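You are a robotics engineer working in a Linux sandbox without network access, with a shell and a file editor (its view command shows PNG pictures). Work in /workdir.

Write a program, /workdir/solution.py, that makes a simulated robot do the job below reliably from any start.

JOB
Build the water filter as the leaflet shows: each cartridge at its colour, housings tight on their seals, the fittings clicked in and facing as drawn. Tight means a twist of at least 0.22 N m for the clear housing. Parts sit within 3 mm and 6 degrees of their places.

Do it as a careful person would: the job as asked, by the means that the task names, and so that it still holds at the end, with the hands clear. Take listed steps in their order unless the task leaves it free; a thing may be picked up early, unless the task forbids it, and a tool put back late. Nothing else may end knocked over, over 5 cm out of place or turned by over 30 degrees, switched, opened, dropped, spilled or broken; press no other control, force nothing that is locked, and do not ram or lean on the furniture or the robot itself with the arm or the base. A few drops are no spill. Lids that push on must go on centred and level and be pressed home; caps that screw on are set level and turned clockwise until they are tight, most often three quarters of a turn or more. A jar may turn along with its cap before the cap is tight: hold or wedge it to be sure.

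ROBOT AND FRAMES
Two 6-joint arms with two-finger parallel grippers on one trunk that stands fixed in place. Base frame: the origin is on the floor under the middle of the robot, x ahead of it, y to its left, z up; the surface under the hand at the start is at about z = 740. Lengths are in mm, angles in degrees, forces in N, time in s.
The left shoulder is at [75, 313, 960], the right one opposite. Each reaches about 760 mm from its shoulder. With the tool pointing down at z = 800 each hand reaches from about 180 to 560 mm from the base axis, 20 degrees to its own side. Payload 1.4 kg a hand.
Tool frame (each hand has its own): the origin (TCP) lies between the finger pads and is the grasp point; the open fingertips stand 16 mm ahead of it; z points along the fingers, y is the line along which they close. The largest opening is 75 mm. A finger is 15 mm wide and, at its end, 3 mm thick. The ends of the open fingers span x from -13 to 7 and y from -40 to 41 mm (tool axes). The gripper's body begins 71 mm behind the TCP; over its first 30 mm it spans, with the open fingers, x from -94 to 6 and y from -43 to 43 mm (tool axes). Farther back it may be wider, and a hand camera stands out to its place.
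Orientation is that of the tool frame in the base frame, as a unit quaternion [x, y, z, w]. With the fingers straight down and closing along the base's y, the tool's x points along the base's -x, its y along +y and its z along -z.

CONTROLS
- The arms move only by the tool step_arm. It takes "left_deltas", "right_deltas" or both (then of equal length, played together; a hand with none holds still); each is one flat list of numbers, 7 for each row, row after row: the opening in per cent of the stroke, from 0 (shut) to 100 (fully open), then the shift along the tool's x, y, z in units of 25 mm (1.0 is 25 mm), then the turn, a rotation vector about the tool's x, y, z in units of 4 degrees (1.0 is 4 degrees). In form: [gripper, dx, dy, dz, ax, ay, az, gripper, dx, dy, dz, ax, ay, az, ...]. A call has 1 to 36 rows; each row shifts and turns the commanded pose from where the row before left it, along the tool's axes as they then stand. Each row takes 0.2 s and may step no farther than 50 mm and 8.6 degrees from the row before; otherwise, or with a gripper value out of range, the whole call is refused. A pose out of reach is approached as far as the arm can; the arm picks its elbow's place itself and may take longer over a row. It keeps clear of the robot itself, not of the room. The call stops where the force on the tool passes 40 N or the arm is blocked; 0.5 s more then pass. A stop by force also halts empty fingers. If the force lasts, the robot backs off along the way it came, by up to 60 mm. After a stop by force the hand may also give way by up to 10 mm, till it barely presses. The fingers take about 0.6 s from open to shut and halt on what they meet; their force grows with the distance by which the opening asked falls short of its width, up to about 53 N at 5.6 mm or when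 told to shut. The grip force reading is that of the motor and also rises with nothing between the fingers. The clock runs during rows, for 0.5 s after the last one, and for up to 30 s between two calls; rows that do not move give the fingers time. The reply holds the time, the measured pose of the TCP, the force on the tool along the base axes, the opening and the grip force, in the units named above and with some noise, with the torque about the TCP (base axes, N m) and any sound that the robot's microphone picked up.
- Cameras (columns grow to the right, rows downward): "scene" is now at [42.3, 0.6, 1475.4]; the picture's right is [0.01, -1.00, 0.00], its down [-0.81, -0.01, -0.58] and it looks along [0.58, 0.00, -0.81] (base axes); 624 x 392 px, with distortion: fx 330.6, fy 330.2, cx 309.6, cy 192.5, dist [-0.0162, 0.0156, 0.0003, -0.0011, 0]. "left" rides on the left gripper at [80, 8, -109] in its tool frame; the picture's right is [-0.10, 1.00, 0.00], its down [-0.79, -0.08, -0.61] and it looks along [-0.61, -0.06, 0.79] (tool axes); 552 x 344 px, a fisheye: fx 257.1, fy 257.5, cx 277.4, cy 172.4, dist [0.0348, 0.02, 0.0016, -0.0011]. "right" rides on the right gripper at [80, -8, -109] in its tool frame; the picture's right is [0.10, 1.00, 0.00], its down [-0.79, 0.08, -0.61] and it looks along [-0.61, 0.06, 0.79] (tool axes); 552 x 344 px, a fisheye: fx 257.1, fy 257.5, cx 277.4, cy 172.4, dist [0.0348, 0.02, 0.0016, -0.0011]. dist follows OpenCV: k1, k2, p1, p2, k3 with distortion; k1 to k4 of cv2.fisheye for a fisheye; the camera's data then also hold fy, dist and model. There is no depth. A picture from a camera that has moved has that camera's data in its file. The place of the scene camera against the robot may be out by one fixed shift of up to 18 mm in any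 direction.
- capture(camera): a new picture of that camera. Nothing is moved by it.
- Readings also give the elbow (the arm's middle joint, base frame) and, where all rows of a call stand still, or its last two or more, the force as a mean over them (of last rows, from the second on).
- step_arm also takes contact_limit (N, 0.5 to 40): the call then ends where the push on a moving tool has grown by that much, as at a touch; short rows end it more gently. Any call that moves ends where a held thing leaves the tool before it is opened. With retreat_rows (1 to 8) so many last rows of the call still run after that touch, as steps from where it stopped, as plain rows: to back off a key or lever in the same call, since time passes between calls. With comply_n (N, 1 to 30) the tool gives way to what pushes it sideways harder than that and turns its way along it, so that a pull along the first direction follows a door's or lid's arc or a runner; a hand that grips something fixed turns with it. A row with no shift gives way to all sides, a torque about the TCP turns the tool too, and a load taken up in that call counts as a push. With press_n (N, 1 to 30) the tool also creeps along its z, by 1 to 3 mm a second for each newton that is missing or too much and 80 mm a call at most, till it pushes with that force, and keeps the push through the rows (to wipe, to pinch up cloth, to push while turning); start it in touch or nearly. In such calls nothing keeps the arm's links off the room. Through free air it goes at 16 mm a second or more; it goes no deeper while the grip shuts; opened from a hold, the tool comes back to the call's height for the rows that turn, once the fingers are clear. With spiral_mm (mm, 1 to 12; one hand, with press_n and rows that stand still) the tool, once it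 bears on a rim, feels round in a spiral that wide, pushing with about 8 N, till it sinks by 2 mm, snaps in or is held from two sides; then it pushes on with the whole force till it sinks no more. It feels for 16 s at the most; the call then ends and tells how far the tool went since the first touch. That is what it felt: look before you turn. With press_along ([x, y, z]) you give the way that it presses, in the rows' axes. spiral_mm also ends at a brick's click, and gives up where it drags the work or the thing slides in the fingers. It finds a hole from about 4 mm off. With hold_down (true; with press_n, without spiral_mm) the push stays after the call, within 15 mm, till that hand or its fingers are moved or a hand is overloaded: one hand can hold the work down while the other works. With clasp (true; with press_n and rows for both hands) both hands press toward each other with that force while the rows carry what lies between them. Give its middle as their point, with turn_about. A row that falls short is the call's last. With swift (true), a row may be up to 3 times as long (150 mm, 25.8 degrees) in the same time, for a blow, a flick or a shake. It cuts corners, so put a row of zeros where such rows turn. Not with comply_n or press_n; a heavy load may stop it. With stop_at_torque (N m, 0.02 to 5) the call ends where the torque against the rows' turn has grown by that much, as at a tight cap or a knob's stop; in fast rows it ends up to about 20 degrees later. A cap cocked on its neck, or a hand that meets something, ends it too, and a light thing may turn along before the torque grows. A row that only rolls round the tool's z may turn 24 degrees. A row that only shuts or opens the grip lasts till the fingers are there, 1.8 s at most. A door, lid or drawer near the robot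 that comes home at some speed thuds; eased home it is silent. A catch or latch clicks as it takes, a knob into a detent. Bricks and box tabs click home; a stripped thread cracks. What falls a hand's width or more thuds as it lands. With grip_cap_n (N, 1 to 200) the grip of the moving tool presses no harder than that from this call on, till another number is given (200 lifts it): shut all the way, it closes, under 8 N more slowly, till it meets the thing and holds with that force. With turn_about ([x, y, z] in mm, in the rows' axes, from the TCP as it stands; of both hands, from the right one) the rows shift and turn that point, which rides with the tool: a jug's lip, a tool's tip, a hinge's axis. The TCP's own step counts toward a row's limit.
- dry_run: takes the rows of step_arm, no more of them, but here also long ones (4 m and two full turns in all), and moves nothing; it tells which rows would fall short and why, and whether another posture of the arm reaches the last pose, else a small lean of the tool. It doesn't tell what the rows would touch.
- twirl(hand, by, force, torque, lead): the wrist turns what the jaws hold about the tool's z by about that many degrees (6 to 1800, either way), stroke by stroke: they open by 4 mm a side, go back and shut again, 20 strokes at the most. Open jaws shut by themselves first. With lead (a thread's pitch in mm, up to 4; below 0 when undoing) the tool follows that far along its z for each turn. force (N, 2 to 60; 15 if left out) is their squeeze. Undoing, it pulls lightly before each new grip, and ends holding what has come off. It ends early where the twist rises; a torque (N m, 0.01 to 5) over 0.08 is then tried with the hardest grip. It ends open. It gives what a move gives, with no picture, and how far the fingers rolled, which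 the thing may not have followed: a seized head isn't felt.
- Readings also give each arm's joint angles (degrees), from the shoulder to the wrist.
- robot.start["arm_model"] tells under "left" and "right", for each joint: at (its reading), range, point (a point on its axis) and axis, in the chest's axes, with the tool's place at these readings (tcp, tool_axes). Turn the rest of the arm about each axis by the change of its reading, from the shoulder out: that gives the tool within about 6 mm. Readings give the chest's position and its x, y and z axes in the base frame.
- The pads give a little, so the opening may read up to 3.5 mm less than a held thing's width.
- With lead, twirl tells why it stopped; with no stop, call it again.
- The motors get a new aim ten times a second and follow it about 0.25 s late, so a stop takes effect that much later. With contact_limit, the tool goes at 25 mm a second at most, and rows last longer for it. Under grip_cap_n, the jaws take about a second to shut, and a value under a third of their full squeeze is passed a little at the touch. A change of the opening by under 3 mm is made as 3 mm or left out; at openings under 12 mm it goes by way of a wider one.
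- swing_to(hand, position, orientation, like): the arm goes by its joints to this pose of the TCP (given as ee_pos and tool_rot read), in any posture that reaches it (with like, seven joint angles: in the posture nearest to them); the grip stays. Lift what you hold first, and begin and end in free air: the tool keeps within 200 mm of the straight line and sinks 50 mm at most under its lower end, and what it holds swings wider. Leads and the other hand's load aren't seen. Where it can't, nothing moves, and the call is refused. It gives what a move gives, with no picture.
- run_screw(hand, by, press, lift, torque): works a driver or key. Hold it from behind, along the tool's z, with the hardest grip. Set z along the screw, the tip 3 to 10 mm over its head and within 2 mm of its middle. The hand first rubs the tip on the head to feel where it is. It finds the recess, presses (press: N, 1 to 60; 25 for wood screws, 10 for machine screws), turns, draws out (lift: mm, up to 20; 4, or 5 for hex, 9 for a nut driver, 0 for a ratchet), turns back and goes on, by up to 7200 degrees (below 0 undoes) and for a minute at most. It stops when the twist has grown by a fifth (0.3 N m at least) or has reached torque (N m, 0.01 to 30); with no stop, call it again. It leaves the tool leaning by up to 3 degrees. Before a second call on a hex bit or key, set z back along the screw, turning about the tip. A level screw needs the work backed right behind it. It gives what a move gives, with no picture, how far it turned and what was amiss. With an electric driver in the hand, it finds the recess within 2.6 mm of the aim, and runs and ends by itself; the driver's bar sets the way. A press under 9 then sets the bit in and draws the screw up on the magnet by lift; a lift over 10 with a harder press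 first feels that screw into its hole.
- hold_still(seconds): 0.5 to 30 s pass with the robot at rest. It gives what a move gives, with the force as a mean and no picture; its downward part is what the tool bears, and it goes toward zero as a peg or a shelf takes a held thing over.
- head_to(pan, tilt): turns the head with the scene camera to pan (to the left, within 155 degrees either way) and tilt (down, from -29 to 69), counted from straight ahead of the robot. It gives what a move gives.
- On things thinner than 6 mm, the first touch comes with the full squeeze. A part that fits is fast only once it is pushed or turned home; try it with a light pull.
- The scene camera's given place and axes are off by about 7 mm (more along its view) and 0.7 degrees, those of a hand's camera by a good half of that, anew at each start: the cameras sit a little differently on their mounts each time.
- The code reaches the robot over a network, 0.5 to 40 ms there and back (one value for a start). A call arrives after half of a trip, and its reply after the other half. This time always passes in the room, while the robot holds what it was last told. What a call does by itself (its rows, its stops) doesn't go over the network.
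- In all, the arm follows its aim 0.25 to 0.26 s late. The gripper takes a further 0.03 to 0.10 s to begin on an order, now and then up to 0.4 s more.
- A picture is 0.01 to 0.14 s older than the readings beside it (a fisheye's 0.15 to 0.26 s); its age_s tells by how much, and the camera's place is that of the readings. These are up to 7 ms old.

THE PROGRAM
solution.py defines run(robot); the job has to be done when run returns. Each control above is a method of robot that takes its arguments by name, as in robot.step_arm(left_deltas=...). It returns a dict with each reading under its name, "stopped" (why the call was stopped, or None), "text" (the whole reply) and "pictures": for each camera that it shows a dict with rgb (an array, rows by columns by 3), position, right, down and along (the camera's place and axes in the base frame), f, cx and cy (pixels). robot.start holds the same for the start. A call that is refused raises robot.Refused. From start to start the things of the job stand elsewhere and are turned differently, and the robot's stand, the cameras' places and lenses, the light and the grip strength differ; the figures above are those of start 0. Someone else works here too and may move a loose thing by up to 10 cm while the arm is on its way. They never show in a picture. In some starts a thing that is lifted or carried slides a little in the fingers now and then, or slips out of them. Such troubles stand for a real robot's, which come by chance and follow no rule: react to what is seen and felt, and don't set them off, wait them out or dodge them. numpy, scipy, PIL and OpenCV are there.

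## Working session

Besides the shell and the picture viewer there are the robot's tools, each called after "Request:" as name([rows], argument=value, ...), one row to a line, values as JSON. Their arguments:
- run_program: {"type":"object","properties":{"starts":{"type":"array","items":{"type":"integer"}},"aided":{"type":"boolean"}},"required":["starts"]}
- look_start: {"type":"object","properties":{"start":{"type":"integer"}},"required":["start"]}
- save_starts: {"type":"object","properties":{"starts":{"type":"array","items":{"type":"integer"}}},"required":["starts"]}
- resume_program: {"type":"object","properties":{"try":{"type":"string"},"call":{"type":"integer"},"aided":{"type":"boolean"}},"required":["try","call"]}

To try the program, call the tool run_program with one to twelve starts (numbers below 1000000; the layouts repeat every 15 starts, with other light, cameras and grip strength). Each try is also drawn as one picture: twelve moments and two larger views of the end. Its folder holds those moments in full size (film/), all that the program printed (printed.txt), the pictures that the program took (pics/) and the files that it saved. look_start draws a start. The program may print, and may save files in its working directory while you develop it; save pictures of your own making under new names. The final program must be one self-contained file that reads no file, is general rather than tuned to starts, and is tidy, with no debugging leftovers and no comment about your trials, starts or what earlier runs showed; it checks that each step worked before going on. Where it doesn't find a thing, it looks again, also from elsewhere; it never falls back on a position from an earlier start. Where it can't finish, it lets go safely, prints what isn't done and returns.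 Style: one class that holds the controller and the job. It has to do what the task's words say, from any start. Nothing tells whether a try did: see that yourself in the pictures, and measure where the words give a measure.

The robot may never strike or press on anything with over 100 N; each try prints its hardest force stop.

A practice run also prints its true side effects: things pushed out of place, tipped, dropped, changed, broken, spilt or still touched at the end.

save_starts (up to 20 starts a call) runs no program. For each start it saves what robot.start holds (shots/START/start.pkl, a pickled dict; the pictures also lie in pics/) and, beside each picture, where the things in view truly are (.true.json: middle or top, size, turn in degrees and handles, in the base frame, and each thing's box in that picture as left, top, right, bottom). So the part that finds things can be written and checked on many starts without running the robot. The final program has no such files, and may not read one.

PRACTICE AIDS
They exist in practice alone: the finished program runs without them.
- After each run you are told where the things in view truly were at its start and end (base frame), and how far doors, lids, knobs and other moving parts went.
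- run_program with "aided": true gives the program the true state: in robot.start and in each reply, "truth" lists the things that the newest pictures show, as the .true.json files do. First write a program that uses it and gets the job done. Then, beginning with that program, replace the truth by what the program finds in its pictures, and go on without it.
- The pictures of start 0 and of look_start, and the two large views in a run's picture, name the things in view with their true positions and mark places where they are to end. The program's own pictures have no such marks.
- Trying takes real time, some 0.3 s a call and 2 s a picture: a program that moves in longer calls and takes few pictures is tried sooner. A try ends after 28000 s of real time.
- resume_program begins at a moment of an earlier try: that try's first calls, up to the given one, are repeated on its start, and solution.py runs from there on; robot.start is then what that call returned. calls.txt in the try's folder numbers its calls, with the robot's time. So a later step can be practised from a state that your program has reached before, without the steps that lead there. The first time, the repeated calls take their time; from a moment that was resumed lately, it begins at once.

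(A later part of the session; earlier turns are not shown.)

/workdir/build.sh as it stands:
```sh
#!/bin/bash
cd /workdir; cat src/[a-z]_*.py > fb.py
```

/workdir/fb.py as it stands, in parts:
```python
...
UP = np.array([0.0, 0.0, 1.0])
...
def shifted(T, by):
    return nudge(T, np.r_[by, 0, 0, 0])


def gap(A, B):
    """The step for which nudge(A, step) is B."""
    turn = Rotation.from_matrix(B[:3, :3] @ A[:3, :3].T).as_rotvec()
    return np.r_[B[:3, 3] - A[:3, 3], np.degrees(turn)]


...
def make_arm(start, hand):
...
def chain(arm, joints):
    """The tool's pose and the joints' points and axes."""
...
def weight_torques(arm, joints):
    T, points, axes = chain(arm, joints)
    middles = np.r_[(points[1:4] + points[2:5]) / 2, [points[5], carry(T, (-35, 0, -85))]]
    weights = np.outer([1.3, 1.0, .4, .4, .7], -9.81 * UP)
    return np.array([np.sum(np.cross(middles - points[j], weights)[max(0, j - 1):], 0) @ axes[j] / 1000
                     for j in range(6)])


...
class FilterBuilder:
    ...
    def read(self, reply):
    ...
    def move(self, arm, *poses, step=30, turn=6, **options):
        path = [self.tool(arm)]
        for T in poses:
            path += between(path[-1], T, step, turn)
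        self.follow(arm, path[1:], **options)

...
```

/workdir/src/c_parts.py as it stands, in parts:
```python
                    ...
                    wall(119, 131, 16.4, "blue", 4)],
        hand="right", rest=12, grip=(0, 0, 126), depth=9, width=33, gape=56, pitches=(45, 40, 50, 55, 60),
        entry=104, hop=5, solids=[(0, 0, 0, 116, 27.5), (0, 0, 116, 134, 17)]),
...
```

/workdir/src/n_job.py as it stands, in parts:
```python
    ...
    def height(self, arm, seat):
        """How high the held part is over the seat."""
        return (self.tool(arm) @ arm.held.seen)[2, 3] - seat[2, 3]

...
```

```bash
cd /workdir && cat src/m_class.py
```

```text
class Trouble(Exception):
    """A step did not work."""


class Stopped(Trouble):
    """The robot ended a move early."""


class FilterBuilder:
    def __init__(self, robot):
        self.robot = robot
        self.arms = {hand: make_arm(robot.start, hand) for hand in ("left", "right")}
        self.sightings = []
        self.things = {}
        self.parts = []
        self.heard = ""
        self.read(robot.start)

    # ------------------------------------------------------------ moving

    def read(self, reply):
        self.reply = reply
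        self.heard += reply.get("heard") or ""
        for arm in self.arms.values():
            joints = np.array(reply[arm.name + "_joint angles"])[JOINTS]
            T, J = jacobian(arm, joints)
            finer = np.linalg.solve(J[:3] @ J[:3].T + 12 * np.eye(3), reply[arm.name + "_ee_pos"] - T[:3, 3])
            joints = joints + J[:3].T @ finer
            arm.way = np.where(np.abs(joints - arm.joints) > .15, np.sign(joints - arm.joints), arm.way)
            arm.joints, arm.width = joints, reply[arm.name + "_width"]

    def true_joints(self, arm):
        return arm.joints + misreading(arm.errors, weight_torques(arm, arm.joints), arm.way)

    def tool(self, arm):
        """Where the tool truly is."""
        return chain(arm.true, self.true_joints(arm))[0]

    def readings_for(self, arm, poses):
        """What the joints will read when the tool is at each of these poses."""
        joints, out = self.true_joints(arm), []
        for T in poses:
            joints, miss = solve(arm.true, T, joints)
            if miss > 3:
                raise Trouble(f"the {arm.name} arm cannot reach {T[:3, 3].round()}")
            out.append(joints - misreading(arm.errors, weight_torques(arm, joints), arm.way))
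        return out

    def send(self, arm, aims, rest=0, **options):
        """Plays the motors' aims, given as joint angles."""
        rows, last = [], chain(arm, arm.aim)[0]
        for aim in aims:
            for T in between(last, chain(arm, aim)[0], 45, 8):
                step = gap(np.eye(4), inverse(last) @ T)
                rows.append([arm.opening / .75, *step[:3] / 25, *step[3:] / 4])
                arm.aim, last = aim, T
        rows += [[arm.opening / .75, 0, 0, 0, 0, 0, 0]] * rest
        for i in range(0, len(rows), 36):
            deltas = {arm.name + "_deltas": np.ravel(rows[i:i + 36]).tolist()}
            self.read(self.robot.step_arm(**deltas, **options))
            if self.reply["stopped"]:
                why = self.reply["stopped"]
                self.relax(arm)
                raise Stopped(why)

    def relax(self, arm):
        """Puts the motors' aim where the arm is."""
        T = chain(arm, arm.joints)[0]
        arm.aim = arm.joints
        self.read(self.robot.swing_to(hand=arm.name, position=T[:3, 3].tolist(),
                                      orientation=Rotation.from_matrix(T[:3, :3]).as_quat().tolist()))

    def follow(self, arm, poses, push=0, rest=0, **options):
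        """Leads the tool through the poses, making up for friction and pushing down with that force."""
        aims, last, way = [], arm.joints, np.zeros(6)
        for joints in self.readings_for(arm, poses):
            way = np.clip(way + (joints - last) / .15, -1, 1)
            torques = -push * np.degrees(jacobian(arm, joints)[1][2]) / 1000
            aims.append(joints + FRICTION * way + torques / STIFFNESS)
            last = joints
        self.send(arm, aims, rest, **options)

    def move(self, arm, *poses, step=30, turn=6, **options):
        path = [self.tool(arm)]
        for T in poses:
            path += between(path[-1], T, step, turn)
        self.follow(arm, path[1:], **options)

    def settle(self, arm, T, within=.6, height=1.5, about=(0, 0, 0), tries=6):
        """Creeps up on the pose until the tool's point about is there, at last with the wrist alone."""
        for attempt in range(tries + 1):
            now, J = jacobian(arm.true, self.true_joints(arm))
            error = np.r_[carry(T, about) - carry(now, about), gap(now, T)[3:]]
            miss = np.linalg.norm(error[:2])
            if attempt == tries or (miss < within and abs(error[2]) < height and np.abs(error[3:]).max() < 1.2):
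                return miss
            J = lever(carry(now, about) - now[:3, 3]) @ J
            weights = np.array([1, 1, within / height, .5, .5, .5])
            for free in ([3, 4, 5], [0, 3, 4, 5], [0, 2, 3, 4, 5], [0, 1, 2, 3, 4, 5]):
                step = np.zeros(6)
                step[free] = np.linalg.lstsq((J * weights[:, None])[:, free], error * weights, rcond=None)[0]
                if np.linalg.norm((error - J @ step) * weights) < .8 * within:
                    break
            way, lag = np.sign(step), arm.aim - arm.joints
            onward = np.maximum(lag * way, .7 * FRICTION) * way
            self.send(arm, [np.where(np.abs(step) > .03, arm.joints + step + onward, arm.joints + .5 * lag)], rest=1)

    def grip(self, arm, opening, force=200):
        arm.opening = float(np.clip(opening, 0, 75))
        self.send(arm, [], rest=2, grip_cap_n=force)

    # ------------------------------------------------------------ keeping clear

    def solids(self, but=None):
        """The parts that stand about, as upright cylinders (x, y, z0, z1, r)."""
        return [solid for part in self.parts if part is not but and part.state != "held"
                for solid in stand(part.pose, part.kind.solids)]

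    def clearance(self, points, but=None):
        """The least distance of these points from the table and all that is on it."""
        least = points[:, 2].min() - TABLE
        for name, half in (("base", (190, 55, DECK)), ("left", (120, 135, 12)), ("right", (120, 110, 12))):
            outside = np.abs(carry(inverse(self.things[name]), points)) - half
            least = min(least, (np.linalg.norm(np.maximum(outside, 0), axis=1) + np.minimum(outside.max(1), 0)).min())
        for x, y, z0, z1, r in self.solids(but) + stand(self.things["base"], BASE_SOLIDS):
            a, b = np.hypot(points[:, 0] - x, points[:, 1] - y) - r, np.maximum(points[:, 2] - z1, z0 - points[:, 2])
            least = min(least, (np.hypot(np.maximum(a, 0), np.maximum(b, 0)) + np.minimum(np.maximum(a, b), 0)).min())
        return least

    def reaches(self, arm, poses, bent=36):
        """Whether the arm takes all these poses with its elbow so far bent and room left in every joint."""
        joints = np.array([0, 35, 80, 20, 90, 0.0])
        for T in poses:
            joints, miss = solve(arm.true, T, joints)
            if miss > .5 or joints[2] < bent or np.abs(joints[:, None] - arm.limits).min() < 8:
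                return False
        return True

    def highest(self, arm, T, level):
        """T raised to the level, or as near to it as the arm reaches."""
        for z in np.arange(level, T[2, 3], -15):
            if self.reaches(arm, [shifted(T, (z - T[2, 3]) * UP)]):
                return shifted(T, (z - T[2, 3]) * UP)
        return T

    def travel(self, arm, goal):
        """Goes up, across and down to the goal, as low as is clear with what the hand holds."""
        here, points = self.tool(arm), gripper_points(max(arm.width, arm.opening))
        if arm.held:
            load = [r * spokes(10) + (x, y, z) for x, y, z0, z1, r in arm.held.kind.solids
                    for z in np.linspace(z0, z1, 2 + int((z1 - z0) / 30))]
            points = np.r_[points, carry(arm.held.in_hand, np.concatenate(load))]
        best = 4, None
        for rise, detour in sorted(product(range(0, 260, 20), (0, 70, 140)), key=sum):
            level = max(here[2, 3], goal[2, 3]) + rise
            lane = []
            for T in (here, goal):
                inward = (arm.points[0] - T[:3, 3]) * (1, 1, 0)
                by = np.clip(np.linalg.norm(inward) - 300, 0, detour)
                lane.append(shifted(T, (level - T[2, 3]) * UP + by * unit(inward)))
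            if not self.reaches(arm, [lane[0], nudge(lane[0], gap(*lane) / 2), lane[1]]):
                continue
            route = [self.highest(arm, here, level), *lane, self.highest(arm, goal, level)]
            room = min(self.clearance(carry(T, points)) for a, b in zip(route, route[1:]) for T in between(a, b, 20))
            if room > best[0]:
                best = room, route
            if room > 20:
                break
        route = best[1]
        if route is None:
            raise Trouble(f"the {arm.name} arm has no clear way to {goal[:3, 3].round()}")
        if route[0][2, 3] - here[2, 3] > 10:
            self.move(arm, route[0])
        self.move(arm, *route[1:])
        if route[-1][2, 3] - goal[2, 3] > 1:
            self.move(arm, goal, step=20)

    def park(self, arm):
        self.travel(arm, tool_at((320, 430 * arm.side, 1000), 20 * arm.side, 30))

    # ------------------------------------------------------------ seeing

    def picture(self, camera):
        return self.robot.capture(camera=camera)["pictures"][camera]

    def look(self, arm):
        self.send(arm, [], rest=1)
        tool = self.tool(arm)
        view = make_view(self.picture(arm.name), tool @ arm.seat)
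        view.hidden = gripper_cover(view, tool, arm.width)
        return view

    def overview(self):
        picture = self.picture("scene")
        camera = pose(picture["position"])
        camera[:3, :3] = Rotation.from_matrix(np.transpose([picture[k] for k in ("right", "down", "along")])).as_matrix()
        return make_view(picture, camera)

    def viewpoint(self, arm, target, distance, yaw=0, pitch=10, lean=0):
        """The tool pose that shows the target clear of the fingers, from that far."""
        T = tool_at((0, 0, 0), yaw, pitch, lean)
        return shifted(T, target - carry(T, arm.camera[:3, 3] + distance * unit((-.33, -.04 * arm.side, .94))))

    def inspect(self, arm, target, turn=0):
        """A picture of the target from as steeply above as the arm safely gets."""
        yaw, points = heading(target - arm.points[0]) + turn, gripper_points(75)
        for distance, pitch in sorted(product(range(220, 400, 30), range(0, 60, 10)), key=lambda c: c[0] + 4 * c[1]):
            T = self.viewpoint(arm, target, distance, yaw, pitch)
            if T[2, 3] > TABLE + 190 and self.clearance(carry(T, points)) > 25 and self.reaches(arm, [T], 45):
                self.travel(arm, T)
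                return self.look(arm)
        raise Trouble(f"the {arm.name} hand cannot look at {target.round()}")

    def search(self, view, model, T, span, step, yaws, spread, keep=5, lifts=(0,), reaches=(6, 4, 3, 2, 2)):
        """The best fit of the model near T."""
        poses = scan(view, model, [nudge(T, (0, 0, z, 0, 0, yaw)) for yaw in yaws for z in lifts], span, step, keep)
        return max((fit([view], model, guess, spread, reaches) for guess in poses), key=lambda found: found.hits)

    def survey(self):
        view = self.overview()
        for name, y in (("base", 0), ("left", 340), ("right", -340)):
            found = self.search(view, FIXTURES[name], upright(480, y, TABLE, -90), 170, 5, range(-32, 33, 4),
                                (10, 10, .01, .01, .01, 5))
            self.things[name] = upright(*found.pose[:2, 3], TABLE, heading(found.pose[:3, 0]))

    def seat_camera(self, arm):
        """Finds how the camera sits on the hand from the outline of the fingers."""
        self.move(arm, tool_at((330, 300 * arm.side, 990), 0, 15), tool_at((450, 300 * arm.side, 1000), 0, 60), rest=1)
        view, model = make_view(self.picture(arm.name), arm.camera), finger_model(arm.width)
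        spread, rest = (3, 3, 3, .35, .35, .35), np.eye(4)
        tries = [fit([view], model, pose((.8 * a, b, .6 * a)), spread, (4, 3), rest)
                 for a, b in product((-10, -5, 0, 5, 10), repeat=2)]
        found = fit([view], model, max(tries, key=lambda f: f.hits).pose, spread, (3, 2, 2), rest)
        self.sightings.append(sighting(arm, arm.camera, found, None))
        calibrate(list(self.arms.values()), self.sightings, self.things)
        return found

    def sight(self, arm, name, x, distance, yaw, pitch, lean):
        """Looks at the base or a board from one more side and improves the calibration."""
        T = self.things[name]
        self.move(arm, self.viewpoint(arm, carry(T, (x * arm.side, -10, 20)), distance, yaw * arm.side, pitch, lean * arm.side))
        view = self.look(arm)
        found = self.search(view, FIXTURES[name], T, 42, 3, (-6, -3, 0, 3, 6), (20, 20, 20, 5, 5, 5), 8, (-15, 0, 15),
                            (10, 8, 6, 4, 3, 2, 2))
        self.sightings.append(sighting(arm, view.camera, found, name))
        calibrate(list(self.arms.values()), self.sightings, self.things)
        view.sighting = self.sightings[-1]
        return view, found

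    def get_bearings(self):
        views = {}
        for arm in self.arms.values():
            self.move(arm, tool_at((260, 440 * arm.side, 990)))
        self.survey()
        for hand, arm in self.arms.items():
            self.seat_camera(arm)
            for name, *place in CALIBRATION_VIEWS:
                view, found = self.sight(arm, name or hand, *place)
                if not name:
                    views.setdefault(hand, []).append(view)
            self.move(arm, tool_at((260, 440 * arm.side, 990)))
        for hand, arm in self.arms.items():
            for view in views[hand]:
                s = view.sighting
                view.camera = chain(arm.true, s.joints + misreading(arm.errors, s.torques, s.way))[0] @ arm.seat
        return views
```

```bash
cd /workdir && cat src/n_job.py
```

```text
    def colour_of(self, views, T):
        """The colour of a cartridge at this pose."""
        colours = []
        for view in views:
            pixels = project(view, carry(T, spaced(20 * UP, 85 * UP, 12)))
            colours += list(sample(view.rgb, pixels[None])[0][in_sight(view, pixels)])
        r, g, b = np.median(colours, 0) + 5 if colours else (0, 0, 0)
        return "orange" if r > 1.9 * g else "black" if g < 55 else "white"

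    def find(self, kind, views, around, span, count):
        """Up to count upright parts of this kind, the best seen first."""
        T = upright(*around[:2, 3], TABLE + kind.rest, heading(around[:3, 0]))
        turned = [nudge(T, (0, 0, 0, 0, 0, yaw)) @ pose(turn=(0, kind.droop, 0)) for yaw in ((0,) if kind.round else (-15, 0, 15))]
        guesses = [G for view in views[1::2] for G in scan(view, kind.model, turned, span, 2.5, 8)]
        spread = (4, 4, 2, .5, .5, .01 if kind.round else 8)
        out = []
        for found in sorted((fit(views, kind.model, G, spread, (4, 3, 2, 2)) for G in guesses), key=lambda f: -f.share):
            if found.share < .36 or any(np.linalg.norm(gap(found.pose, T)[:2]) < 15 for T in out):
                continue
            if "cartridge" not in kind.name or self.colour_of(views, found.pose) in kind.name:
                out.append(found.pose)
        return out[:count]

    def take_stock(self, views):
        for kind in KINDS.values():
            count = sum(name == kind.name for name, _ in STEPS)
            for T in self.find(kind, views[kind.hand], self.things[kind.hand], 170, count):
                self.parts.append(Record(kind=kind, pose=T, state="loose", in_hand=None))

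    def locate(self, part, views):
        """Refines a standing part's pose from these pictures, the newest last."""
        kind = part.kind
        spread = (3, 3, 1.5, .5, .5, .01 if kind.round else 4)
        views[-1].solids = self.solids(part)
        guess = self.search(views[-1], kind.model, part.pose, 9, 1.5, (0,), spread, 3).pose
        found = fit(views, kind.model, guess, spread, (3, 2, 2), part.pose)
        share = fit(views[-1:], kind.model, found.pose, spread, (2, 2)).share
        self.say("locate", kind.name, share, gap(part.pose, found.pose))
        self.show(views[-1], [(kind.model, found.pose)], "locate")
        if share < .36:
            raise Trouble(f"the {kind.name} is not where it was")
        part.pose = found.pose

    def check_base(self, arm, view):
        view.solids = self.solids() + (stand(arm.held.pose, arm.held.kind.solids) if arm.held else [])
        found = fit([view], BASE, self.things["base"], (2, 2, 1, .15, .15, .4), (5, 4, 3, 2, 2))
        self.say("base", found.share, found.count, gap(self.things["base"], found.pose))
        return found.pose if found.count > 60 and found.share > .3 else self.things["base"]

    # ------------------------------------------------------------ handling

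    def hold_pose(self, kind, T, yaw, pitch):
        """The tool's pose for holding a part that is at T."""
        if kind.round:
            return tool_at(carry(T, kind.grip), yaw, pitch) @ pose((0, 0, -kind.depth))
        return T @ tool_at(kind.grip, 90, pitch) @ pose((0, 0, -kind.depth))

    def backed_off(self, tool, by=50):
        return shifted(tool @ pose((0, 0, -by)), .2 * by * UP)

    def room_for(self, part, tools):
        """How far the open hand stays from other things, its fingertips aside."""
        points = gripper_points(part.kind.gape)
        return min(self.clearance(carry(tool, points[points[:, 2] < -11]), part) for tool in tools)

    def best_yaw(self, arm, part, T, pitch, rise):
        """The best way to face a part at T with the hand at this pitch, and its cost."""
        ahead, options = heading(T[:3, 3] - arm.points[0]), []
        for turn in range(-56, 57, 8) if part.kind.round else (0,):
            tool = self.hold_pose(part.kind, T, ahead + turn, pitch)
            poses = [self.backed_off(tool), self.backed_off(tool, 25), tool, shifted(tool, rise * UP)]
            room = self.room_for(part, poses)
            if room > 2:
                options.append((abs(turn) / 10 + max(0, 15 - room) ** 2 / 8, ahead + turn, poses))
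        for bent, extra in ((58, 0), (50, 3), (38, 8)):
            for cost, yaw, poses in sorted(options, key=lambda option: option[0])[:5]:
                if self.reaches(arm, poses, bent):
                    return cost + extra, yaw
        return np.inf, None

    def plan(self, arm, part, goal):
        """How the hand is to hold the part where it is and at its goal."""
        kind, options = part.kind, []
        for i, pitch in enumerate(kind.pitches):
            there, yaw_there = self.best_yaw(arm, part, goal, pitch, kind.entry + 18)
            here, yaw_here = self.best_yaw(arm, part, part.pose, pitch, 40) if there < np.inf else (np.inf, 0)
            options.append(Record(cost=here + there + i, pitch=pitch, pick=yaw_here, put=yaw_there))
        best = min(options, key=lambda option: option.cost)
        if best.cost == np.inf:
            raise Trouble(f"the {kind.name} cannot be reached")
        return best

    def pick(self, arm, part, goal):
        """Takes the part and lifts it. Returns the planned way of holding it."""
        kind = part.kind
        arm.opening = kind.gape
        views = [self.inspect(arm, carry(part.pose, (0, 0, kind.solids[0][3] / 2)))]
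        self.locate(part, views)
        way = self.plan(arm, part, goal)
        self.say("plan", kind.name, way)
        self.travel(arm, self.backed_off(self.hold_pose(kind, part.pose, way.pick, way.pitch)))
        self.locate(part, views + [self.look(arm)])
        T = part.pose @ pose((0, 0, 7)) @ pose(turn=(0, -kind.droop, 0)) @ pose((0, 0, -7))
        T = upright(*T[:3, 3], heading(T[:3, 0]))
        tool = self.hold_pose(kind, T, way.pick, way.pitch)
        self.move(arm, self.backed_off(tool, 10), step=12)
        self.move(arm, tool, step=5)
        miss = self.settle(arm, tool, .7)
        self.grip(arm, 0, kind.squeeze)
        self.say("gripped", miss, gap(tool, self.tool(arm)), arm.width, self.reply[arm.name + "_finger_force"])
        part.in_hand, part.state, arm.held = inverse(self.tool(arm)) @ T, "held", part
        part.in_hand[1, 3] -= carry(part.in_hand, kind.grip)[1]
        self.send(arm, [arm.joints])
        self.move(arm, shifted(self.tool(arm), 32 * UP), step=4)
        self.check_hold(arm, self.look(arm))
        return way

    def check_hold(self, arm, view):
        """Makes sure that the hand has its part, and sees how it sits there."""
        part, kind, tool = arm.held, arm.held.kind, self.tool(arm)
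        part.pose = tool @ part.in_hand
        if kind.name == "seal" and 20 < arm.width < 50:
            return
        if abs(arm.width - kind.width) > 5:
            raise Trouble(f"the {kind.name} is not in the hand")
        found = fit([view], kind.model, part.pose, (2, 2, 2, 2, 2, .01 if kind.round else .7), (8, 6, 4, 3, 2, 2))
        self.say("in hand", found.share, found.count, gap(part.pose, found.pose), arm.width)
        self.show(view, [(kind.model, found.pose)], "held")
        part.pose, part.seen = found.pose, inverse(tool) @ found.pose

    def tool_for(self, arm, T, way):
        """The tool's pose that brings the held part to T."""
        part = arm.held
        in_hand = getattr(part, "seen", part.in_hand)
        tool = T @ inverse(in_hand)
        if part.kind.round:
            tool = T @ upright(0, 0, 0, wrap(way.put + 90 - heading(tool[:3, 1]))) @ inverse(in_hand)
        return tool

    def height(self, arm, seat):
        """How high the held part is over the seat."""
        return (self.tool(arm) @ arm.held.seen)[2, 3] - seat[2, 3]

    def bring(self, arm, place, way):
        """Carries the held part to just over its place. Returns its seat as seen from there."""
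        kind, seat = arm.held.kind, self.things["base"] @ place
        self.travel(arm, self.tool_for(arm, shifted(seat, (kind.entry + (26 if kind.name == "seal" else 14)) * UP), way))
        if kind.name == "seal":
            self.move(arm, self.tool_for(arm, shifted(seat, 21 * UP), way), step=4, rest=3)
        view = self.look(arm)
        self.check_hold(arm, view)
        base = self.check_base(arm, view)
        self.show(view, [(BASE, base), (kind.model, arm.held.pose)], "hover")
        return base @ place

    def lower(self, arm, seat, way):
        """Lets the held part down on its seat, feeling about for the way in where it lands on a rim."""
        kind = arm.held.kind
        axes = upright(0, 0, 0, heading(self.tool(arm)[:3, 2]))
        for hop in HOPS:
            over = shifted(seat, carry(axes, (*np.multiply(hop, kind.hop), kind.entry + 5)))
            tool = self.tool_for(arm, over, way)
            if hop != HOPS[0]:
                self.move(arm, shifted(self.tool(arm), 6 * UP), step=3)
            self.move(arm, tool, step=4)
            miss = self.settle(arm, tool, .25 * kind.hop, 3, arm.held.seen[:3, 3])
            self.say("over", hop, miss, self.height(arm, seat) - kind.entry, self.tr(kind.name))
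            self.move(arm, shifted(tool, -6 * UP), step=1.5)
            self.move(arm, shifted(tool, -12 * UP), step=1.5, push=2, rest=1)
            self.say("down", self.height(arm, seat) - kind.entry, self.F(arm), self.tr(kind.name))
            if self.height(arm, seat) < kind.entry - 3.5:
                break
        else:
            raise Trouble(f"the {kind.name} does not go on")
        if kind.entry > 30:
            self.move(arm, self.tool_for(arm, shifted(seat, 14 * UP), way), step=6)
            self.settle(arm, self.tool_for(arm, shifted(seat, 14 * UP), way), 1, 4, arm.held.seen[:3, 3], 3)
            tool = self.tool_for(arm, seat, way)
        else:
            tool = shifted(self.tool(arm), -self.height(arm, seat) * UP)
        self.move(arm, shifted(tool, -UP), step=2, push=3, rest=1)
        self.say("seated", self.height(arm, seat), self.F(arm), self.tr(kind.name))

    def click_home(self, arm):
        """Pushes the held fitting down harder and harder until it is heard to click."""
        tool = self.tool(arm)
        for force in range(8, 35, 4):
            if "snap" in self.heard:
                break
            self.follow(arm, [tool], push=force, rest=2)
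            self.say("push", force, gap(tool, self.tool(arm)), self.F(arm), self.tr(arm.held.kind.name), self.heard)
        self.send(arm, [arm.joints], rest=1)
        if "snap" not in self.heard:
            self.say(f"the {arm.held.kind.name} does not click")

    def let_go(self, arm, T):
        part = arm.held
        self.grip(arm, part.kind.gape)
        part.pose, part.state, arm.held = T, "set", None
        self.move(arm, self.backed_off(self.tool(arm)), step=12)

    def strokes_for(self, part):
        """The hand, pitch and range of yaw that give the longest stroke about a housing's axis."""
        options = []
        for arm, pitch in product(self.arms.values(), (30, 37, 44, 51)):
            ahead, run = heading(part.pose[:3, 3] - arm.points[0]), []
            for yaw in ahead + np.arange(-50, 51, 10):
                tool = self.hold_pose(part.kind, part.pose, yaw, pitch)
                free = self.reaches(arm, [tool], 55) and self.room_for(part, [tool, self.backed_off(tool, 30)]) > 9
                run = run + [yaw] if free else []
                if len(run) > 3:
                    options.append((len(run) - pitch / 20 + (arm.name == "right"), arm, pitch, run[-1], run[0]))
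        if not options:
            raise Trouble("no hand can turn the housing")
        return max(options, key=lambda option: option[0])[1:]

    def screw_tight(self, part):
        """Turns the housing clockwise by its knob, stroke by stroke, until it is tight twice running."""
        arm, pitch, first, last = self.strokes_for(part)
        self.say("strokes", arm.name, pitch, first, last)
        self.clear_way(arm)
        arm.opening = part.kind.gape
        views = [self.inspect(arm, carry(part.pose, 90 * UP))]
        self.locate(part, views)

        def at(yaw, lift=0):
            return shifted(self.hold_pose(part.kind, part.pose, yaw, pitch), lift * UP)

        def yaw_now():
            return first + wrap(heading(self.tool(arm)[:3, 1]) - 90 - first)

        self.travel(arm, self.backed_off(at(first), 30))
        top, turned, tight = part.pose[2, 3], 0, 0
        for _ in range(24):
            self.move(arm, at(first), step=5)
            miss = self.settle(arm, at(first), 1.2, 1.5, tries=4)
            self.grip(arm, 0)
            self.say("regrip", miss, gap(at(first), self.tool(arm)), arm.width, self.tr("housing"))
            if abs(arm.width - part.kind.width) > 4:
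                raise Trouble("the housing's knob is not in the hand")
            for attempt in range(3):
                begin = yaw_now()
                try:
                    self.follow(arm, [at(yaw) for yaw in np.arange(begin - 4, min(last, begin - 13), -4)], push=3, rest=1,
                                stop_at_torque=TIGHT_TORQUE)
                    tight = 0
                except Stopped:
                    tight = tight + 1 if tight == 0 or begin - yaw_now() < 8 else 1
                turned += begin - yaw_now()
                self.say("stroke", begin - yaw_now(), turned, tight, self.tr("housing"), self.heard)
                if tight != 1 or yaw_now() < last + 10:
                    break
            part.pose[2, 3] = top - 6 * min(turned / 760, 1)
            self.send(arm, [arm.joints])
            self.grip(arm, part.kind.gape)
            if tight > 1:
                self.move(arm, self.backed_off(self.tool(arm)), step=12)
                return arm
            self.follow(arm, [at(yaw, 6) for yaw in np.linspace(yaw_now(), first, 15)])
        raise Trouble("the housing does not get tight")

    def clear_way(self, arm):
        """Takes the other hand aside."""
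        for other in self.arms.values():
            if other is not arm and self.tool(other)[1, 3] * other.side < 400:
                self.park(other)

    def install(self, name, place):
        kind = KINDS[name]
        arm = self.arms[kind.hand]
        self.clear_way(arm)
        part = min((p for p in self.parts if p.kind is kind and p.state == "loose"), key=lambda p: abs(p.pose[1, 3]))
        way = self.pick(arm, part, self.things["base"] @ place)
        seat = self.bring(arm, place, way)
        self.heard = ""
        if name == "seal":
            self.settle(arm, self.tool_for(arm, shifted(seat, 18 * UP), way), .6, 2.5, part.seen[:3, 3])
            self.move(arm, self.tool_for(arm, shifted(seat, 3 * UP), way), step=2, rest=2)
        else:
            self.lower(arm, seat, way)
        if kind.clicks:
            self.click_home(arm)
        self.let_go(arm, seat)
        if name == "housing":
            arm = self.screw_tight(part)
        self.show(self.look(arm), [(kind.model, part.pose)], "after")
        self.say("DONE", name, self.tr(name), self.heard)
```

```bash
cd /workdir && ls runs/028_start7 runs/028_start7/film; cat runs/028_start7/out.txt; cat runs/028_start7/printed.txt | tail -30; cat dbg.py
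```

```text
runs/028_start7:
calls.txt
film
film.png
log.pkl
out.txt
pics
printed.txt
solution.py
v000_locate.png
v001_locate.png
v002_held.png
v003_held.png
v003_hover.png
v004_locate.png

runs/028_start7/film:
00_348s.png
01_348s.png
02_368s.png
03_368s.png
04_368s.png
05_388s.png
06_388s.png
07_410s.png
08_410s.png
09_410s.png
10_414s.png
11_414s.png
[357] locate housing 0.64 [-0.05 -0.19 -0.55  0.02  0.37  0.  ]
[357] plan housing namespace(cost=4.6, pitch=55, pick=np.float64(-11.816664700000372), put=np.float64(40.785035320952645))
[362] locate housing 0.55 [-0.32 -0.08  0.98 -0.24  0.48  0.  ]
[368] gripped 0.55 [ 2.13  0.51  1.94 -0.54  0.01 -0.51] 32.7 53.5
[372] in hand 0.47 84 [ 0.11 -2.75  0.03 -0.97  1.5   0.  ] 32.7
[378] in hand 0.5 84 [ 2.45 -1.55 -0.03 -1.79  0.04  0.  ] 32.7
[378] base 0.0 0 [0. 0. 0. 0. 0. 0.]
[383] over (0, 0) 0.23 3.9 [([-83.4, 0.7, 218.0], 1, 45)]
[385] down -22.84 [0.7 0.5 0.4] [([-74.7, -12.3, 192.0], 3, 45)]
[394] seated -0.56 [0.9 5.4 3.2] [([-85.5, -0.1, 111.0], 1, 46)]
[396] strokes left 30 23.82 -76.18
[407] locate housing 0.59 [-1.98 -1.57 -1.37  0.28  0.15 -0.  ]
[414] regrip 1.06 [-1.    1.03 -1.09  0.13  0.29  0.23] 51.1 [([-84.4, 0.8, 109.0], 0, 46)]
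[414] Traceback (most recent call last):
  File "solution.py", line 9, in run
    d.install(name,pose(at)); d.checkpoint(f'{i}')
    ~~~~~~~~~^^^^^^^^^^^^^^^
  File "/workdir/fb.py", line 1152, in install
    arm = self.screw_tight(part)
  File "/workdir/fb.py", line 1107, in screw_tight
    raise Trouble("the housing's knob is not in the hand")
fb.Trouble: the housing's knob is not in the hand

import fb, numpy as np, cv2, pickle
from fb import *
np.set_printoptions(suppress=True,linewidth=220,precision=2)
def paint(view,items,sc=2,gain=1.2,reach=2,box=None):
    im=cv2.resize(np.clip(view.lens['rgb'][...,::-1]*float(gain),0,255).astype(np.uint8),None,fx=sc,fy=sc,interpolation=cv2.INTER_CUBIC).copy()
    hid=cv2.resize(view.hidden.astype(np.uint8),None,fx=sc,fy=sc,interpolation=cv2.INTER_NEAREST)
    cs,_=cv2.findContours(hid,cv2.RETR_LIST,cv2.CHAIN_APPROX_NONE); cv2.drawContours(im,cs,-1,(90,90,0),1)
    allp=[]
    for model,T in items:
        m=measure(view,model,T,reach)
        for q,o,off,w in zip(m.pixels,m.out,m.offset,m.weight):
            a=tuple((((q+.5)*sc-.5)*16).round().astype(int).tolist()); b=tuple((((q+o*off+.5)*sc-.5)*16).round().astype(int).tolist())
            if w>.3: cv2.line(im,a,b,(255,0,255),1,cv2.LINE_AA,4)
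            cv2.circle(im,a,14,(0,255,0) if w>.3 else (0,0,255),-1,cv2.LINE_AA,4); allp.append(q)
    if box and allp:
        c=(np.min(allp,0)+np.max(allp,0))/2*sc
        im=cv2.getRectSubPix(im,(box,box),(float(round(c[0])),float(round(c[1]))))
    return im[::-1,::-1] if view.lens['model']=='fisheye' else im
def truthpose(t,dz=0): return upright(*t['centre'][:2],t['foot_top_z'][0]+dz,t['yaw'])
def grid(ims,cols):
    h=max(i.shape[0] for i in ims);w=max(i.shape[1] for i in ims); W=np.zeros((h*((len(ims)+cols-1)//cols),w*cols,3),np.uint8)
    for k,im in enumerate(ims): W[k//cols*h:k//cols*h+im.shape[0],k%cols*w:k%cols*w+im.shape[1]]=im
    return W
```

View /workdir/runs/028_start7/film.png

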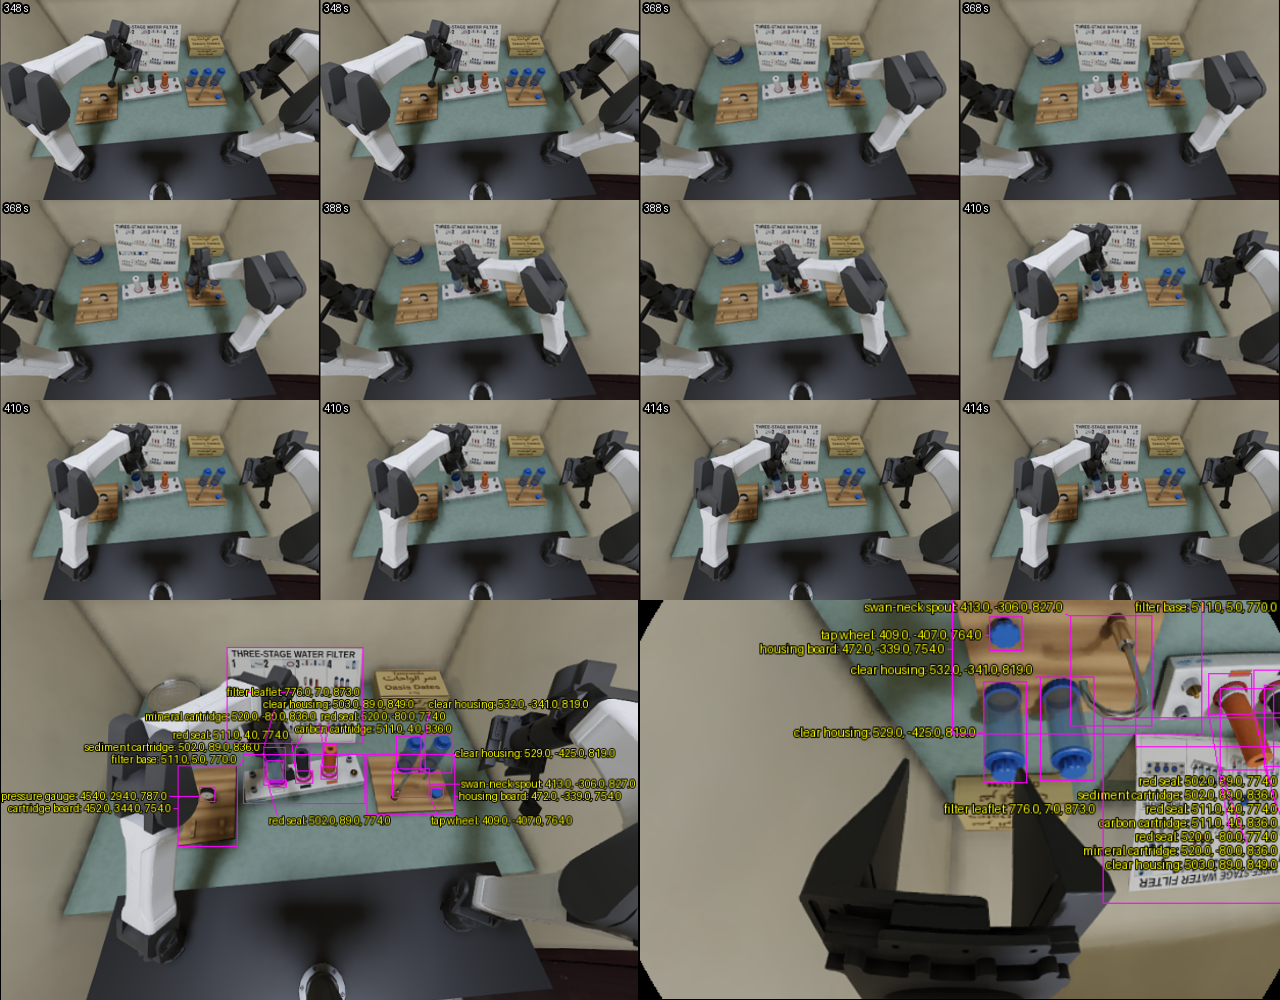

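```bash
cd /workdir && python3 - <<'E'
import re
p='src/c_parts.py'; s=open(p).read()
s=s.replace('grip=(0, 0, 126), depth=9, width=33','grip=(0, 0, 129), depth=9, width=33')
open(p,'w').write(s)
p='src/n_job.py'; s=open(p).read()
s=s.replace('''            self.move(arm, shifted(tool, -6 * UP), step=1.5)
            self.move(arm, shifted(tool, -12 * UP), step=1.5, push=2, rest=1)
            self.say("down", self.height(arm, seat) - kind.entry, self.F(arm), self.tr(kind.name))
            if self.height(arm, seat) < kind.entry - 3.5:
                break
''','''            for push in (0, 1, 2):
                self.move(arm, shifted(tool, -15 * UP), step=1.5, push=push, rest=1)
                self.say("down", push, self.height(arm, seat) - kind.entry, self.F(arm), self.tr(kind.name))
                if self.height(arm, seat) < kind.entry - 4:
                    break
            else:
                continue
            break
''')
open(p,'w').write(s)
E
./build.sh
```

```text
(no output)
```

Request:
resume_program(try="017_start7", call=307, aided=true)

```text
start 7: the program ran to its end; ended at 575 s after 132 calls; force stops 0; side effects: wf housing1 is still touched; picture: runs/029_start7/film.png
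truly, at the start (base frame, mm): filter base middle [513.0, 5.0, 770.0], turned -84.0 degrees; red seal middle [355.0, 423.0, 762.0], turned -87.0 degrees; sediment cartridge middle [543.0, 349.0, 802.0], turned -87.0 degrees; red seal middle [360.0, 340.0, 762.0], turned -87.0 degrees; carbon cartridge middle [548.0, 265.0, 802.0], turned -87.0 degrees; red seal middle [364.0, 256.0, 762.0], turned -87.0 degrees; mineral cartridge middle [539.0, 433.0, 802.0], turned -87.0 degrees; clear housing middle [535.0, -257.0, 819.0], turned -92.0 degrees; clear housing middle [532.0, -341.0, 819.0], turned -92.0 degrees; clear housing middle [529.0, -425.0, 819.0], turned -92.0 degrees; inlet elbow middle [448.0, 403.0, 776.0], turned -87.0 degrees; pressure gauge middle [454.0, 294.0, 787.0], turned -87.0 degrees; swan-neck spout middle [413.0, -306.0, 827.0], turned -92.0 degrees; tap wheel middle [409.0, -407.0, 764.0], turned -92.0 degrees; housing board middle [472.0, -339.0, 754.0], turned -92.0 degrees; cartridge board middle [451.0, 344.0, 754.0], turned -87.0 degrees
truly, at the end (base frame, mm): filter base middle [513.0, 5.0, 770.0], turned -85.0 degrees; red seal middle [505.0, 89.0, 774.0], turned -135.0 degrees; sediment cartridge middle [505.0, 89.0, 836.0], turned -120.0 degrees; red seal middle [513.0, 4.0, 774.0], turned -129.0 degrees; carbon cartridge middle [514.0, 4.0, 836.0], turned -116.0 degrees; red seal middle [521.0, -80.0, 774.0], turned -117.0 degrees; mineral cartridge middle [521.0, -80.0, 836.0], turned -143.0 degrees; clear housing middle [505.0, 89.0, 843.0], turned -48.0 degrees; clear housing middle [528.0, -342.0, 841.0], turned -93.0 degrees; clear housing middle [529.0, -425.0, 819.0], turned -92.0 degrees; inlet elbow middle [448.0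, 403.0, 776.0], turned -87.0 degrees; pressure gauge middle [454.0, 294.0, 787.0], turned -87.0 degrees; swan-neck spout middle [413.0, -306.0, 827.0], turned -92.0 degrees; tap wheel middle [409.0, -407.0, 764.0], turned -92.0 degrees; housing board middle [472.0, -339.0, 754.0], turned -92.0 degrees; cartridge board middle [452.0, 344.0, 754.0], turned -87.0 degrees
```

```bash
cd /workdir && cat runs/029_start7/out.txt | cut -c1-260
```

```text
[357] locate housing 0.63 [-0.11 -0.25 -0.44 -0.08  0.35 -0.  ]
[357] plan housing namespace(cost=4.6, pitch=55, pick=np.float64(-11.82374142655509), put=np.float64(40.785035320952645))
[362] locate housing 0.55 [-0.35 -0.07  1.02 -0.18  0.21 -0.  ]
[368] gripped 0.28 [-0.14 -0.21 -0.38 -0.35  0.78 -0.45] 32.7 54.1
[371] in hand 0.47 84 [ 0.62  0.8  -1.08  0.78  1.86  0.  ] 32.7
[378] in hand 0.46 81 [-0.42  0.95 -0.69 -0.8   1.3   0.  ] 32.7
[378] base 0.0 0 [0. 0. 0. 0. 0. 0.]
[384] over (0, 0) 1.1 2.37 [([-82.5, -0.4, 216.0], 2, 45)]
[387] down 0 -15.67 [ 0.8  0.2 -1.3] [([-79.0, -5.8, 198.0], 0, 45)]
[395] seated -1.91 [-2.8 -1.4  5.8] [([-83.6, -1.3, 110.0], 2, 45)]
[398] strokes left 30 23.82 -76.18
[408] locate housing 0.6 [-0.2  -1.46 -1.2   0.21  0.2  -0.  ]
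[417] regrip 0.5 [ 0.07  0.3  -0.85  0.49 -0.13  0.16] 32.9 [([-84.4, 0.8, 109.0], 0, 45)]
[426] stroke 100.52 100.52 0 [([-84.4, 0.8, 109.0], 0, -56)] 
[437] regrip 2.12 [ 0.53  0.84  1.69  0.79 -0.34 -0.04] 32.5 [([-84.4, 0.8, 109.0], 0, -56)]
[445] stroke 96.05 196.57 0 [([-84.4, 0.8, 108.0], 0, -153)] 
[454] regrip 0.73 [-0.99  0.47  0.55 -0.37  0.36  0.27] 32.7 [([-84.4, 0.8, 108.0], 0, -153)]
[461] stroke 99.61 296.17 0 [([-84.4, 0.8, 107.0], 0, 108)] 
[469] regrip 0.71 [ 1.05  1.8  -1.31  0.55 -0.12  0.49] 32.9 [([-84.4, -0.6, 107.0], 0, 109)]
[477] stroke 99.67 395.85 0 [([-84.4, -0.6, 106.0], 0, 9)] 
[485] regrip 1.11 [-0.26  0.4   1.13  0.42 -0.28  0.09] 32.4 [([-84.4, -0.6, 106.0], 0, 9)]
[494] stroke 99.45 495.29 0 [([-84.4, -0.6, 105.0], 0, -90)] 
[503] regrip 0.68 [-0.6   1.22 -0.41 -0.28  0.26 -0.01] 32.9 [([-84.4, -0.6, 105.0], 0, -90)]
[511] stroke 95.57 590.87 0 [([-84.4, -0.6, 105.0], 0, 175)] 
[522] regrip 1.39 [-1.19  0.04  1.    0.29 -0.17 -0.09] 32.9 [([-84.4, -0.6, 105.0], 0, 174)]
[532] stroke 95.88 686.75 0 [([-84.4, -0.6, 104.0], 0, 78)] 
[540] regrip 0.89 [ 0.19  0.77  0.92 -0.12  0.06  0.08] 32.7 [([-84.4, -0.6, 104.0], 0, 78)]
[544] stroke 39.03 725.78 1 [([-84.4, -0.6, 103.0], 0, 39)] 
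[546] stroke 1.59 727.36 2 [([-84.4, -0.6, 103.0], 0, 37)] 
[550] DONE housing [([-84.4, -0.6, 103.0], 0, 37)] 
[550] CHECKPOINT 6 calls 417
[559] locate housing 0.65 [ 0.05  0.99 -0.76  0.21  0.47  0.  ]
[559] plan housing namespace(cost=1.6, pitch=45, pick=np.float64(9.97995394434313), put=np.float64(33.463246778346225))
[562] locate housing 0.68 [-0.35 -0.11  1.25 -0.08  0.25  0.  ]
[572] gripped 4.25 [-4.34 -0.77 -9.03  0.12  0.84 -0.05] 51.1 53.9
[575] Traceback (most recent call last):
  File "solution.py", line 9, in run
    d.install(name,pose(at)); d.checkpoint(f'{i}')
    ~~~~~~~~~^^^^^^^^^^^^^^^
  File "/workdir/fb.py", line 1143, in install
    way = self.pick(arm, part, self.things["base"] @ place)
  File "/workdir/fb.py", line 982, in pick
    self.check_hold(arm, self.look(arm))
    ~~~~~~~~~~~~~~~^^^^^^^^^^^^^^^^^^^^^
  File "/workdir/fb.py", line 992, in check_hold
    raise Trouble(f"the {kind.name} is not in the hand")
fb.Trouble: the housing is not in the hand
```

```bash
cd /workdir && cat > t26.py <<'E'
import sys
from dbg import *
L=pickle.load(open(f'runs/{sys.argv[1]}/log.pkl','rb')); M=L['moves']
arms={h:make_arm(L['start'],h) for h in('left','right')}
a,b=int(sys.argv[2]),int(sys.argv[3]) if len(sys.argv)>3 else None
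for i,m in list(enumerate(M))[a:b]:
    arm=arms[m['hand']]
    print(i,m['hand'][0],len(m['aims']),m['rest'],'j',m['j1'].round(1),'dj',(m['j1']-m['j0']).round(2),'lag',(m['a1']-m['j1']).round(2),'dp',gap(chain(arm,m['j0'])[0],chain(arm,m['j1'])[0])[:3].round(1),m['F'])
E
python3 t26.py 029_start7 -16
```

```text
105 r 2 0 j [-6.1 40.9 58.6 67.8 89.1  0.2] dj [ 0.24 -1.    9.11 -7.69 -0.01  0.  ] lag [ 0.45 -1.66  1.57 -0.64 -0.45  0.02] dp [  0.1   1.9 -32.3] [5.2, -0.9, 0.9]
106 r 0 1 j [-6.1 40.9 58.6 67.8 89.1  0.2] dj [ 0.03  0.03  0.03  0.01 -0.01  0.  ] lag [ 0.42 -1.69  1.54 -0.65 -0.44  0.02] dp [-0.2  0.3 -0.4] [2.3, -0.8, 0.1]
107 r 9 0 j [-11.5   8.7 114.7  10.7  74.5 -14.9] dj [ -5.4  -32.22  56.08 -57.1  -14.6  -15.1 ] lag [-0.16 -1.6   1.11  0.1  -1.2  -0.61] dp [-15.7  -9.    6.7] [1.7, 0.4, 0.6]
108 r 0 1 j [-11.5   8.7 114.8  10.7  74.5 -14.9] dj [-0.03  0.02  0.11  0.    0.01 -0.  ] lag [-0.13 -1.62  0.99  0.1  -1.21 -0.61] dp [-0.6 -0.2 -0.9] [1.9, 0.4, 0.2]
109 r 4 0 j [-10.5  16.7 113.8   3.7  75.  -14.4] dj [ 0.99  8.03 -1.   -7.01  0.51  0.5 ] lag [ 0.64  0.18 -0.33 -0.09  0.12  0.51] dp [ 24.1   2.1 -36.8] [-1.7, 0.5, 0.0]
110 r 3 0 j [ -9.7  19.6 112.2   2.2  75.3 -14. ] dj [ 0.82  2.9  -1.61 -1.5   0.29  0.4 ] lag [ 0.5  -0.41  0.63 -0.25  0.01  0.56] dp [11.3  4.3 -8.8] [-1.7, 0.3, -0.2]
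111 r 1 1 j [ -9.4  19.5 112.7   2.   75.2 -13.6] dj [ 0.32 -0.1   0.52 -0.19 -0.11  0.4 ] lag [ 0.47 -1.69  1.19  0.78 -0.4   0.46] dp [-1.9  3.6 -2. ] [2.2, 0.7, 0.8]
112 r 1 1 j [ -9.5  18.8 113.1   2.1  75.2 -13.8] dj [-0.16 -0.73  0.4   0.11  0.02 -0.2 ] lag [ 0.4  -2.09  1.4   1.1  -0.52 -0.07] dp [-1.8 -1.2  2.9] [2.0, 0.3, -1.0]
113 r 1 1 j [ -9.7  18.8 111.6   4.2  75.2 -13.9] dj [-0.19  0.04 -1.49  2.1   0.   -0.1 ] lag [-0.2  -1.08  0.17  1.02 -0.95 -0.33] dp [ 0.7 -1.8  4.1] [-1.7, 0.7, -0.7]
114 r 1 1 j [ -9.9  18.9 111.6   4.3  74.7 -13.9] dj [-0.21  0.08 -0.    0.1  -0.5   0.  ] lag [-0.05 -0.62  0.68  1.03 -0.88 -0.49] dp [-0.6 -0.2 -0.6] [-1.1, 0.7, 0.4]
115 r 1 1 j [ -9.8  18.9 111.8   2.8  75.1 -13.8] dj [ 0.14 -0.05  0.23 -1.49  0.39  0.1 ] lag [ 0.24 -1.2   2.11 -0.63  0.16  0.12] dp [ 4.  -0.6  2.5] [1.0, 0.4, -0.1]
116 r 1 1 j [ -9.8  18.8 114.4   1.7  75.1 -14. ] dj [-0.01 -0.04  2.56 -1.12  0.   -0.2 ] lag [ 0.34 -1.75  1.02  0.11  0.08 -0.03] dp [-10.    1.5 -13.1] [2.4, 1.2, -0.9]
117 r 0 2 j [ -9.9  18.8 114.4   1.7  75.  -14. ] dj [-0.1  0.   0.   0.  -0.1  0. ] lag [ 0.44 -1.75  1.02  0.11  0.18 -0.03] dp [-0.1 -0.5  0. ] [1.3, 0.0, 0.1]
118 r 1 0 j [ -9.9  19.1 114.3   1.6  75.1 -14. ] dj [-0.02  0.22 -0.08 -0.09  0.11 -0.  ] lag [ 0.02 -0.22  0.08  0.09 -0.11  0.  ] dp [ 0.4 -0.6 -1.1] [-2.2, 1.2, 1.0]
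119 r 8 0 j [-10.1  17.1 110.2   9.3  75.2 -14. ] dj [-0.13 -1.96 -4.12  7.7   0.11 -0.  ] lag [ 0.06 -1.89 -0.33 -0.13 -0.18 -0.06] dp [-2.3 -1.  22.9] [0.1, 0.7, -2.2]
120 r 0 1 j [-10.1  17.1 110.2   9.3  75.2 -14. ] dj [-0.03  0.01 -0.01 -0.01 -0.02  0.01] lag [ 0.1  -1.89 -0.32 -0.12 -0.16 -0.06] dp [ 0.  -0.2  0. ] [-0.3, -0.2, -2.9]
```

```bash
cd /workdir && ls runs/*/log.pkl && cat > t27.py <<'E'
import sys,glob
from dbg import *
for run in sys.argv[1:]:
    L=pickle.load(open(f'runs/{run}/log.pkl','rb')); M=L.get('moves')
    if not M: continue
    arms={h:make_arm(L['start'],h) for h in('left','right')}
    for h in arms:
        rows=[]
        for m in M:
            if m['hand']!=h or len(m['aims'])<3: continue
            a=m['aims']; v=a[-1]-a[-2]; tq=weight_torques(arms[h],m['j1'])
            rows.append(np.r_[m['a1']-m['j1'],v,tq,m['j1'],m['rest']])
        R=np.array(rows)
        if len(R)<5: continue
        print(run,h,len(R))
        for j in range(6):
            o=[]
            for sg in (1,-1):
                k=R[:,6+j]*sg>.25
                o.append(f'{sg:+d}: n={k.sum():3d} lag {np.median(R[k,j]) if k.any() else 0:5.2f} sd {R[k,j].std() if k.any() else 0:4.2f}')
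            print('   J',j+1,*o)
E
python3 t27.py 016_start7 017_start7 029_start7 2>/dev/null
```

```text
runs/004_start0/log.pkl
runs/005_start0/log.pkl
runs/005_start3/log.pkl
runs/005_start4/log.pkl
runs/006_start0/log.pkl
runs/006_start3/log.pkl
runs/007_start0/log.pkl
runs/007_start3/log.pkl
runs/008_start5/log.pkl
runs/010_start5/log.pkl
runs/011_start0/log.pkl
runs/011_start1/log.pkl
runs/011_start2/log.pkl
runs/011_start4/log.pkl
runs/013_start0/log.pkl
runs/013_start7/log.pkl
runs/014_start7/log.pkl
runs/015_start7/log.pkl
runs/016_start7/log.pkl
runs/017_start7/log.pkl
runs/018_start7/log.pkl
runs/019_start7/log.pkl
runs/020_start7/log.pkl
runs/021_start7/log.pkl
runs/022_start7/log.pkl
runs/023_start7/log.pkl
runs/024_start7/log.pkl
runs/025_start7/log.pkl
runs/026_start7/log.pkl
runs/027_start7/log.pkl
runs/028_start7/log.pkl
runs/029_start7/log.pkl
029_start7 left 21
   J 1 +1: n=  7 lag  0.28 sd 0.05 -1: n=  9 lag -0.13 sd 0.15
   J 2 +1: n= 17 lag  0.94 sd 0.72 -1: n=  1 lag -0.75 sd 0.00
   J 3 +1: n=  1 lag  0.34 sd 0.00 -1: n= 17 lag -0.38 sd 0.43
   J 4 +1: n= 17 lag  0.83 sd 0.60 -1: n=  1 lag -0.51 sd 0.00
   J 5 +1: n=  7 lag  0.55 sd 0.12 -1: n=  9 lag -0.23 sd 0.23
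   J 6 +1: n=  7 lag  0.60 sd 0.09 -1: n=  9 lag -0.23 sd 0.36
029_start7 right 17
   J 1 +1: n=  2 lag  0.57 sd 0.07 -1: n=  2 lag -0.20 sd 0.21
   J 2 +1: n=  8 lag  0.29 sd 0.60 -1: n=  3 lag -1.34 sd 0.34
   J 3 +1: n=  3 lag  0.43 sd 0.17 -1: n=  8 lag -0.70 sd 0.62
   J 4 +1: n=  6 lag  0.19 sd 0.74 -1: n=  7 lag -0.25 sd 1.19
   J 5 +1: n=  0 lag  0.00 sd 0.00 -1: n=  2 lag -0.74 sd 0.30
   J 6 +1: n=  0 lag  0.00 sd 0.00 -1: n=  2 lag -0.48 sd 0.12
```

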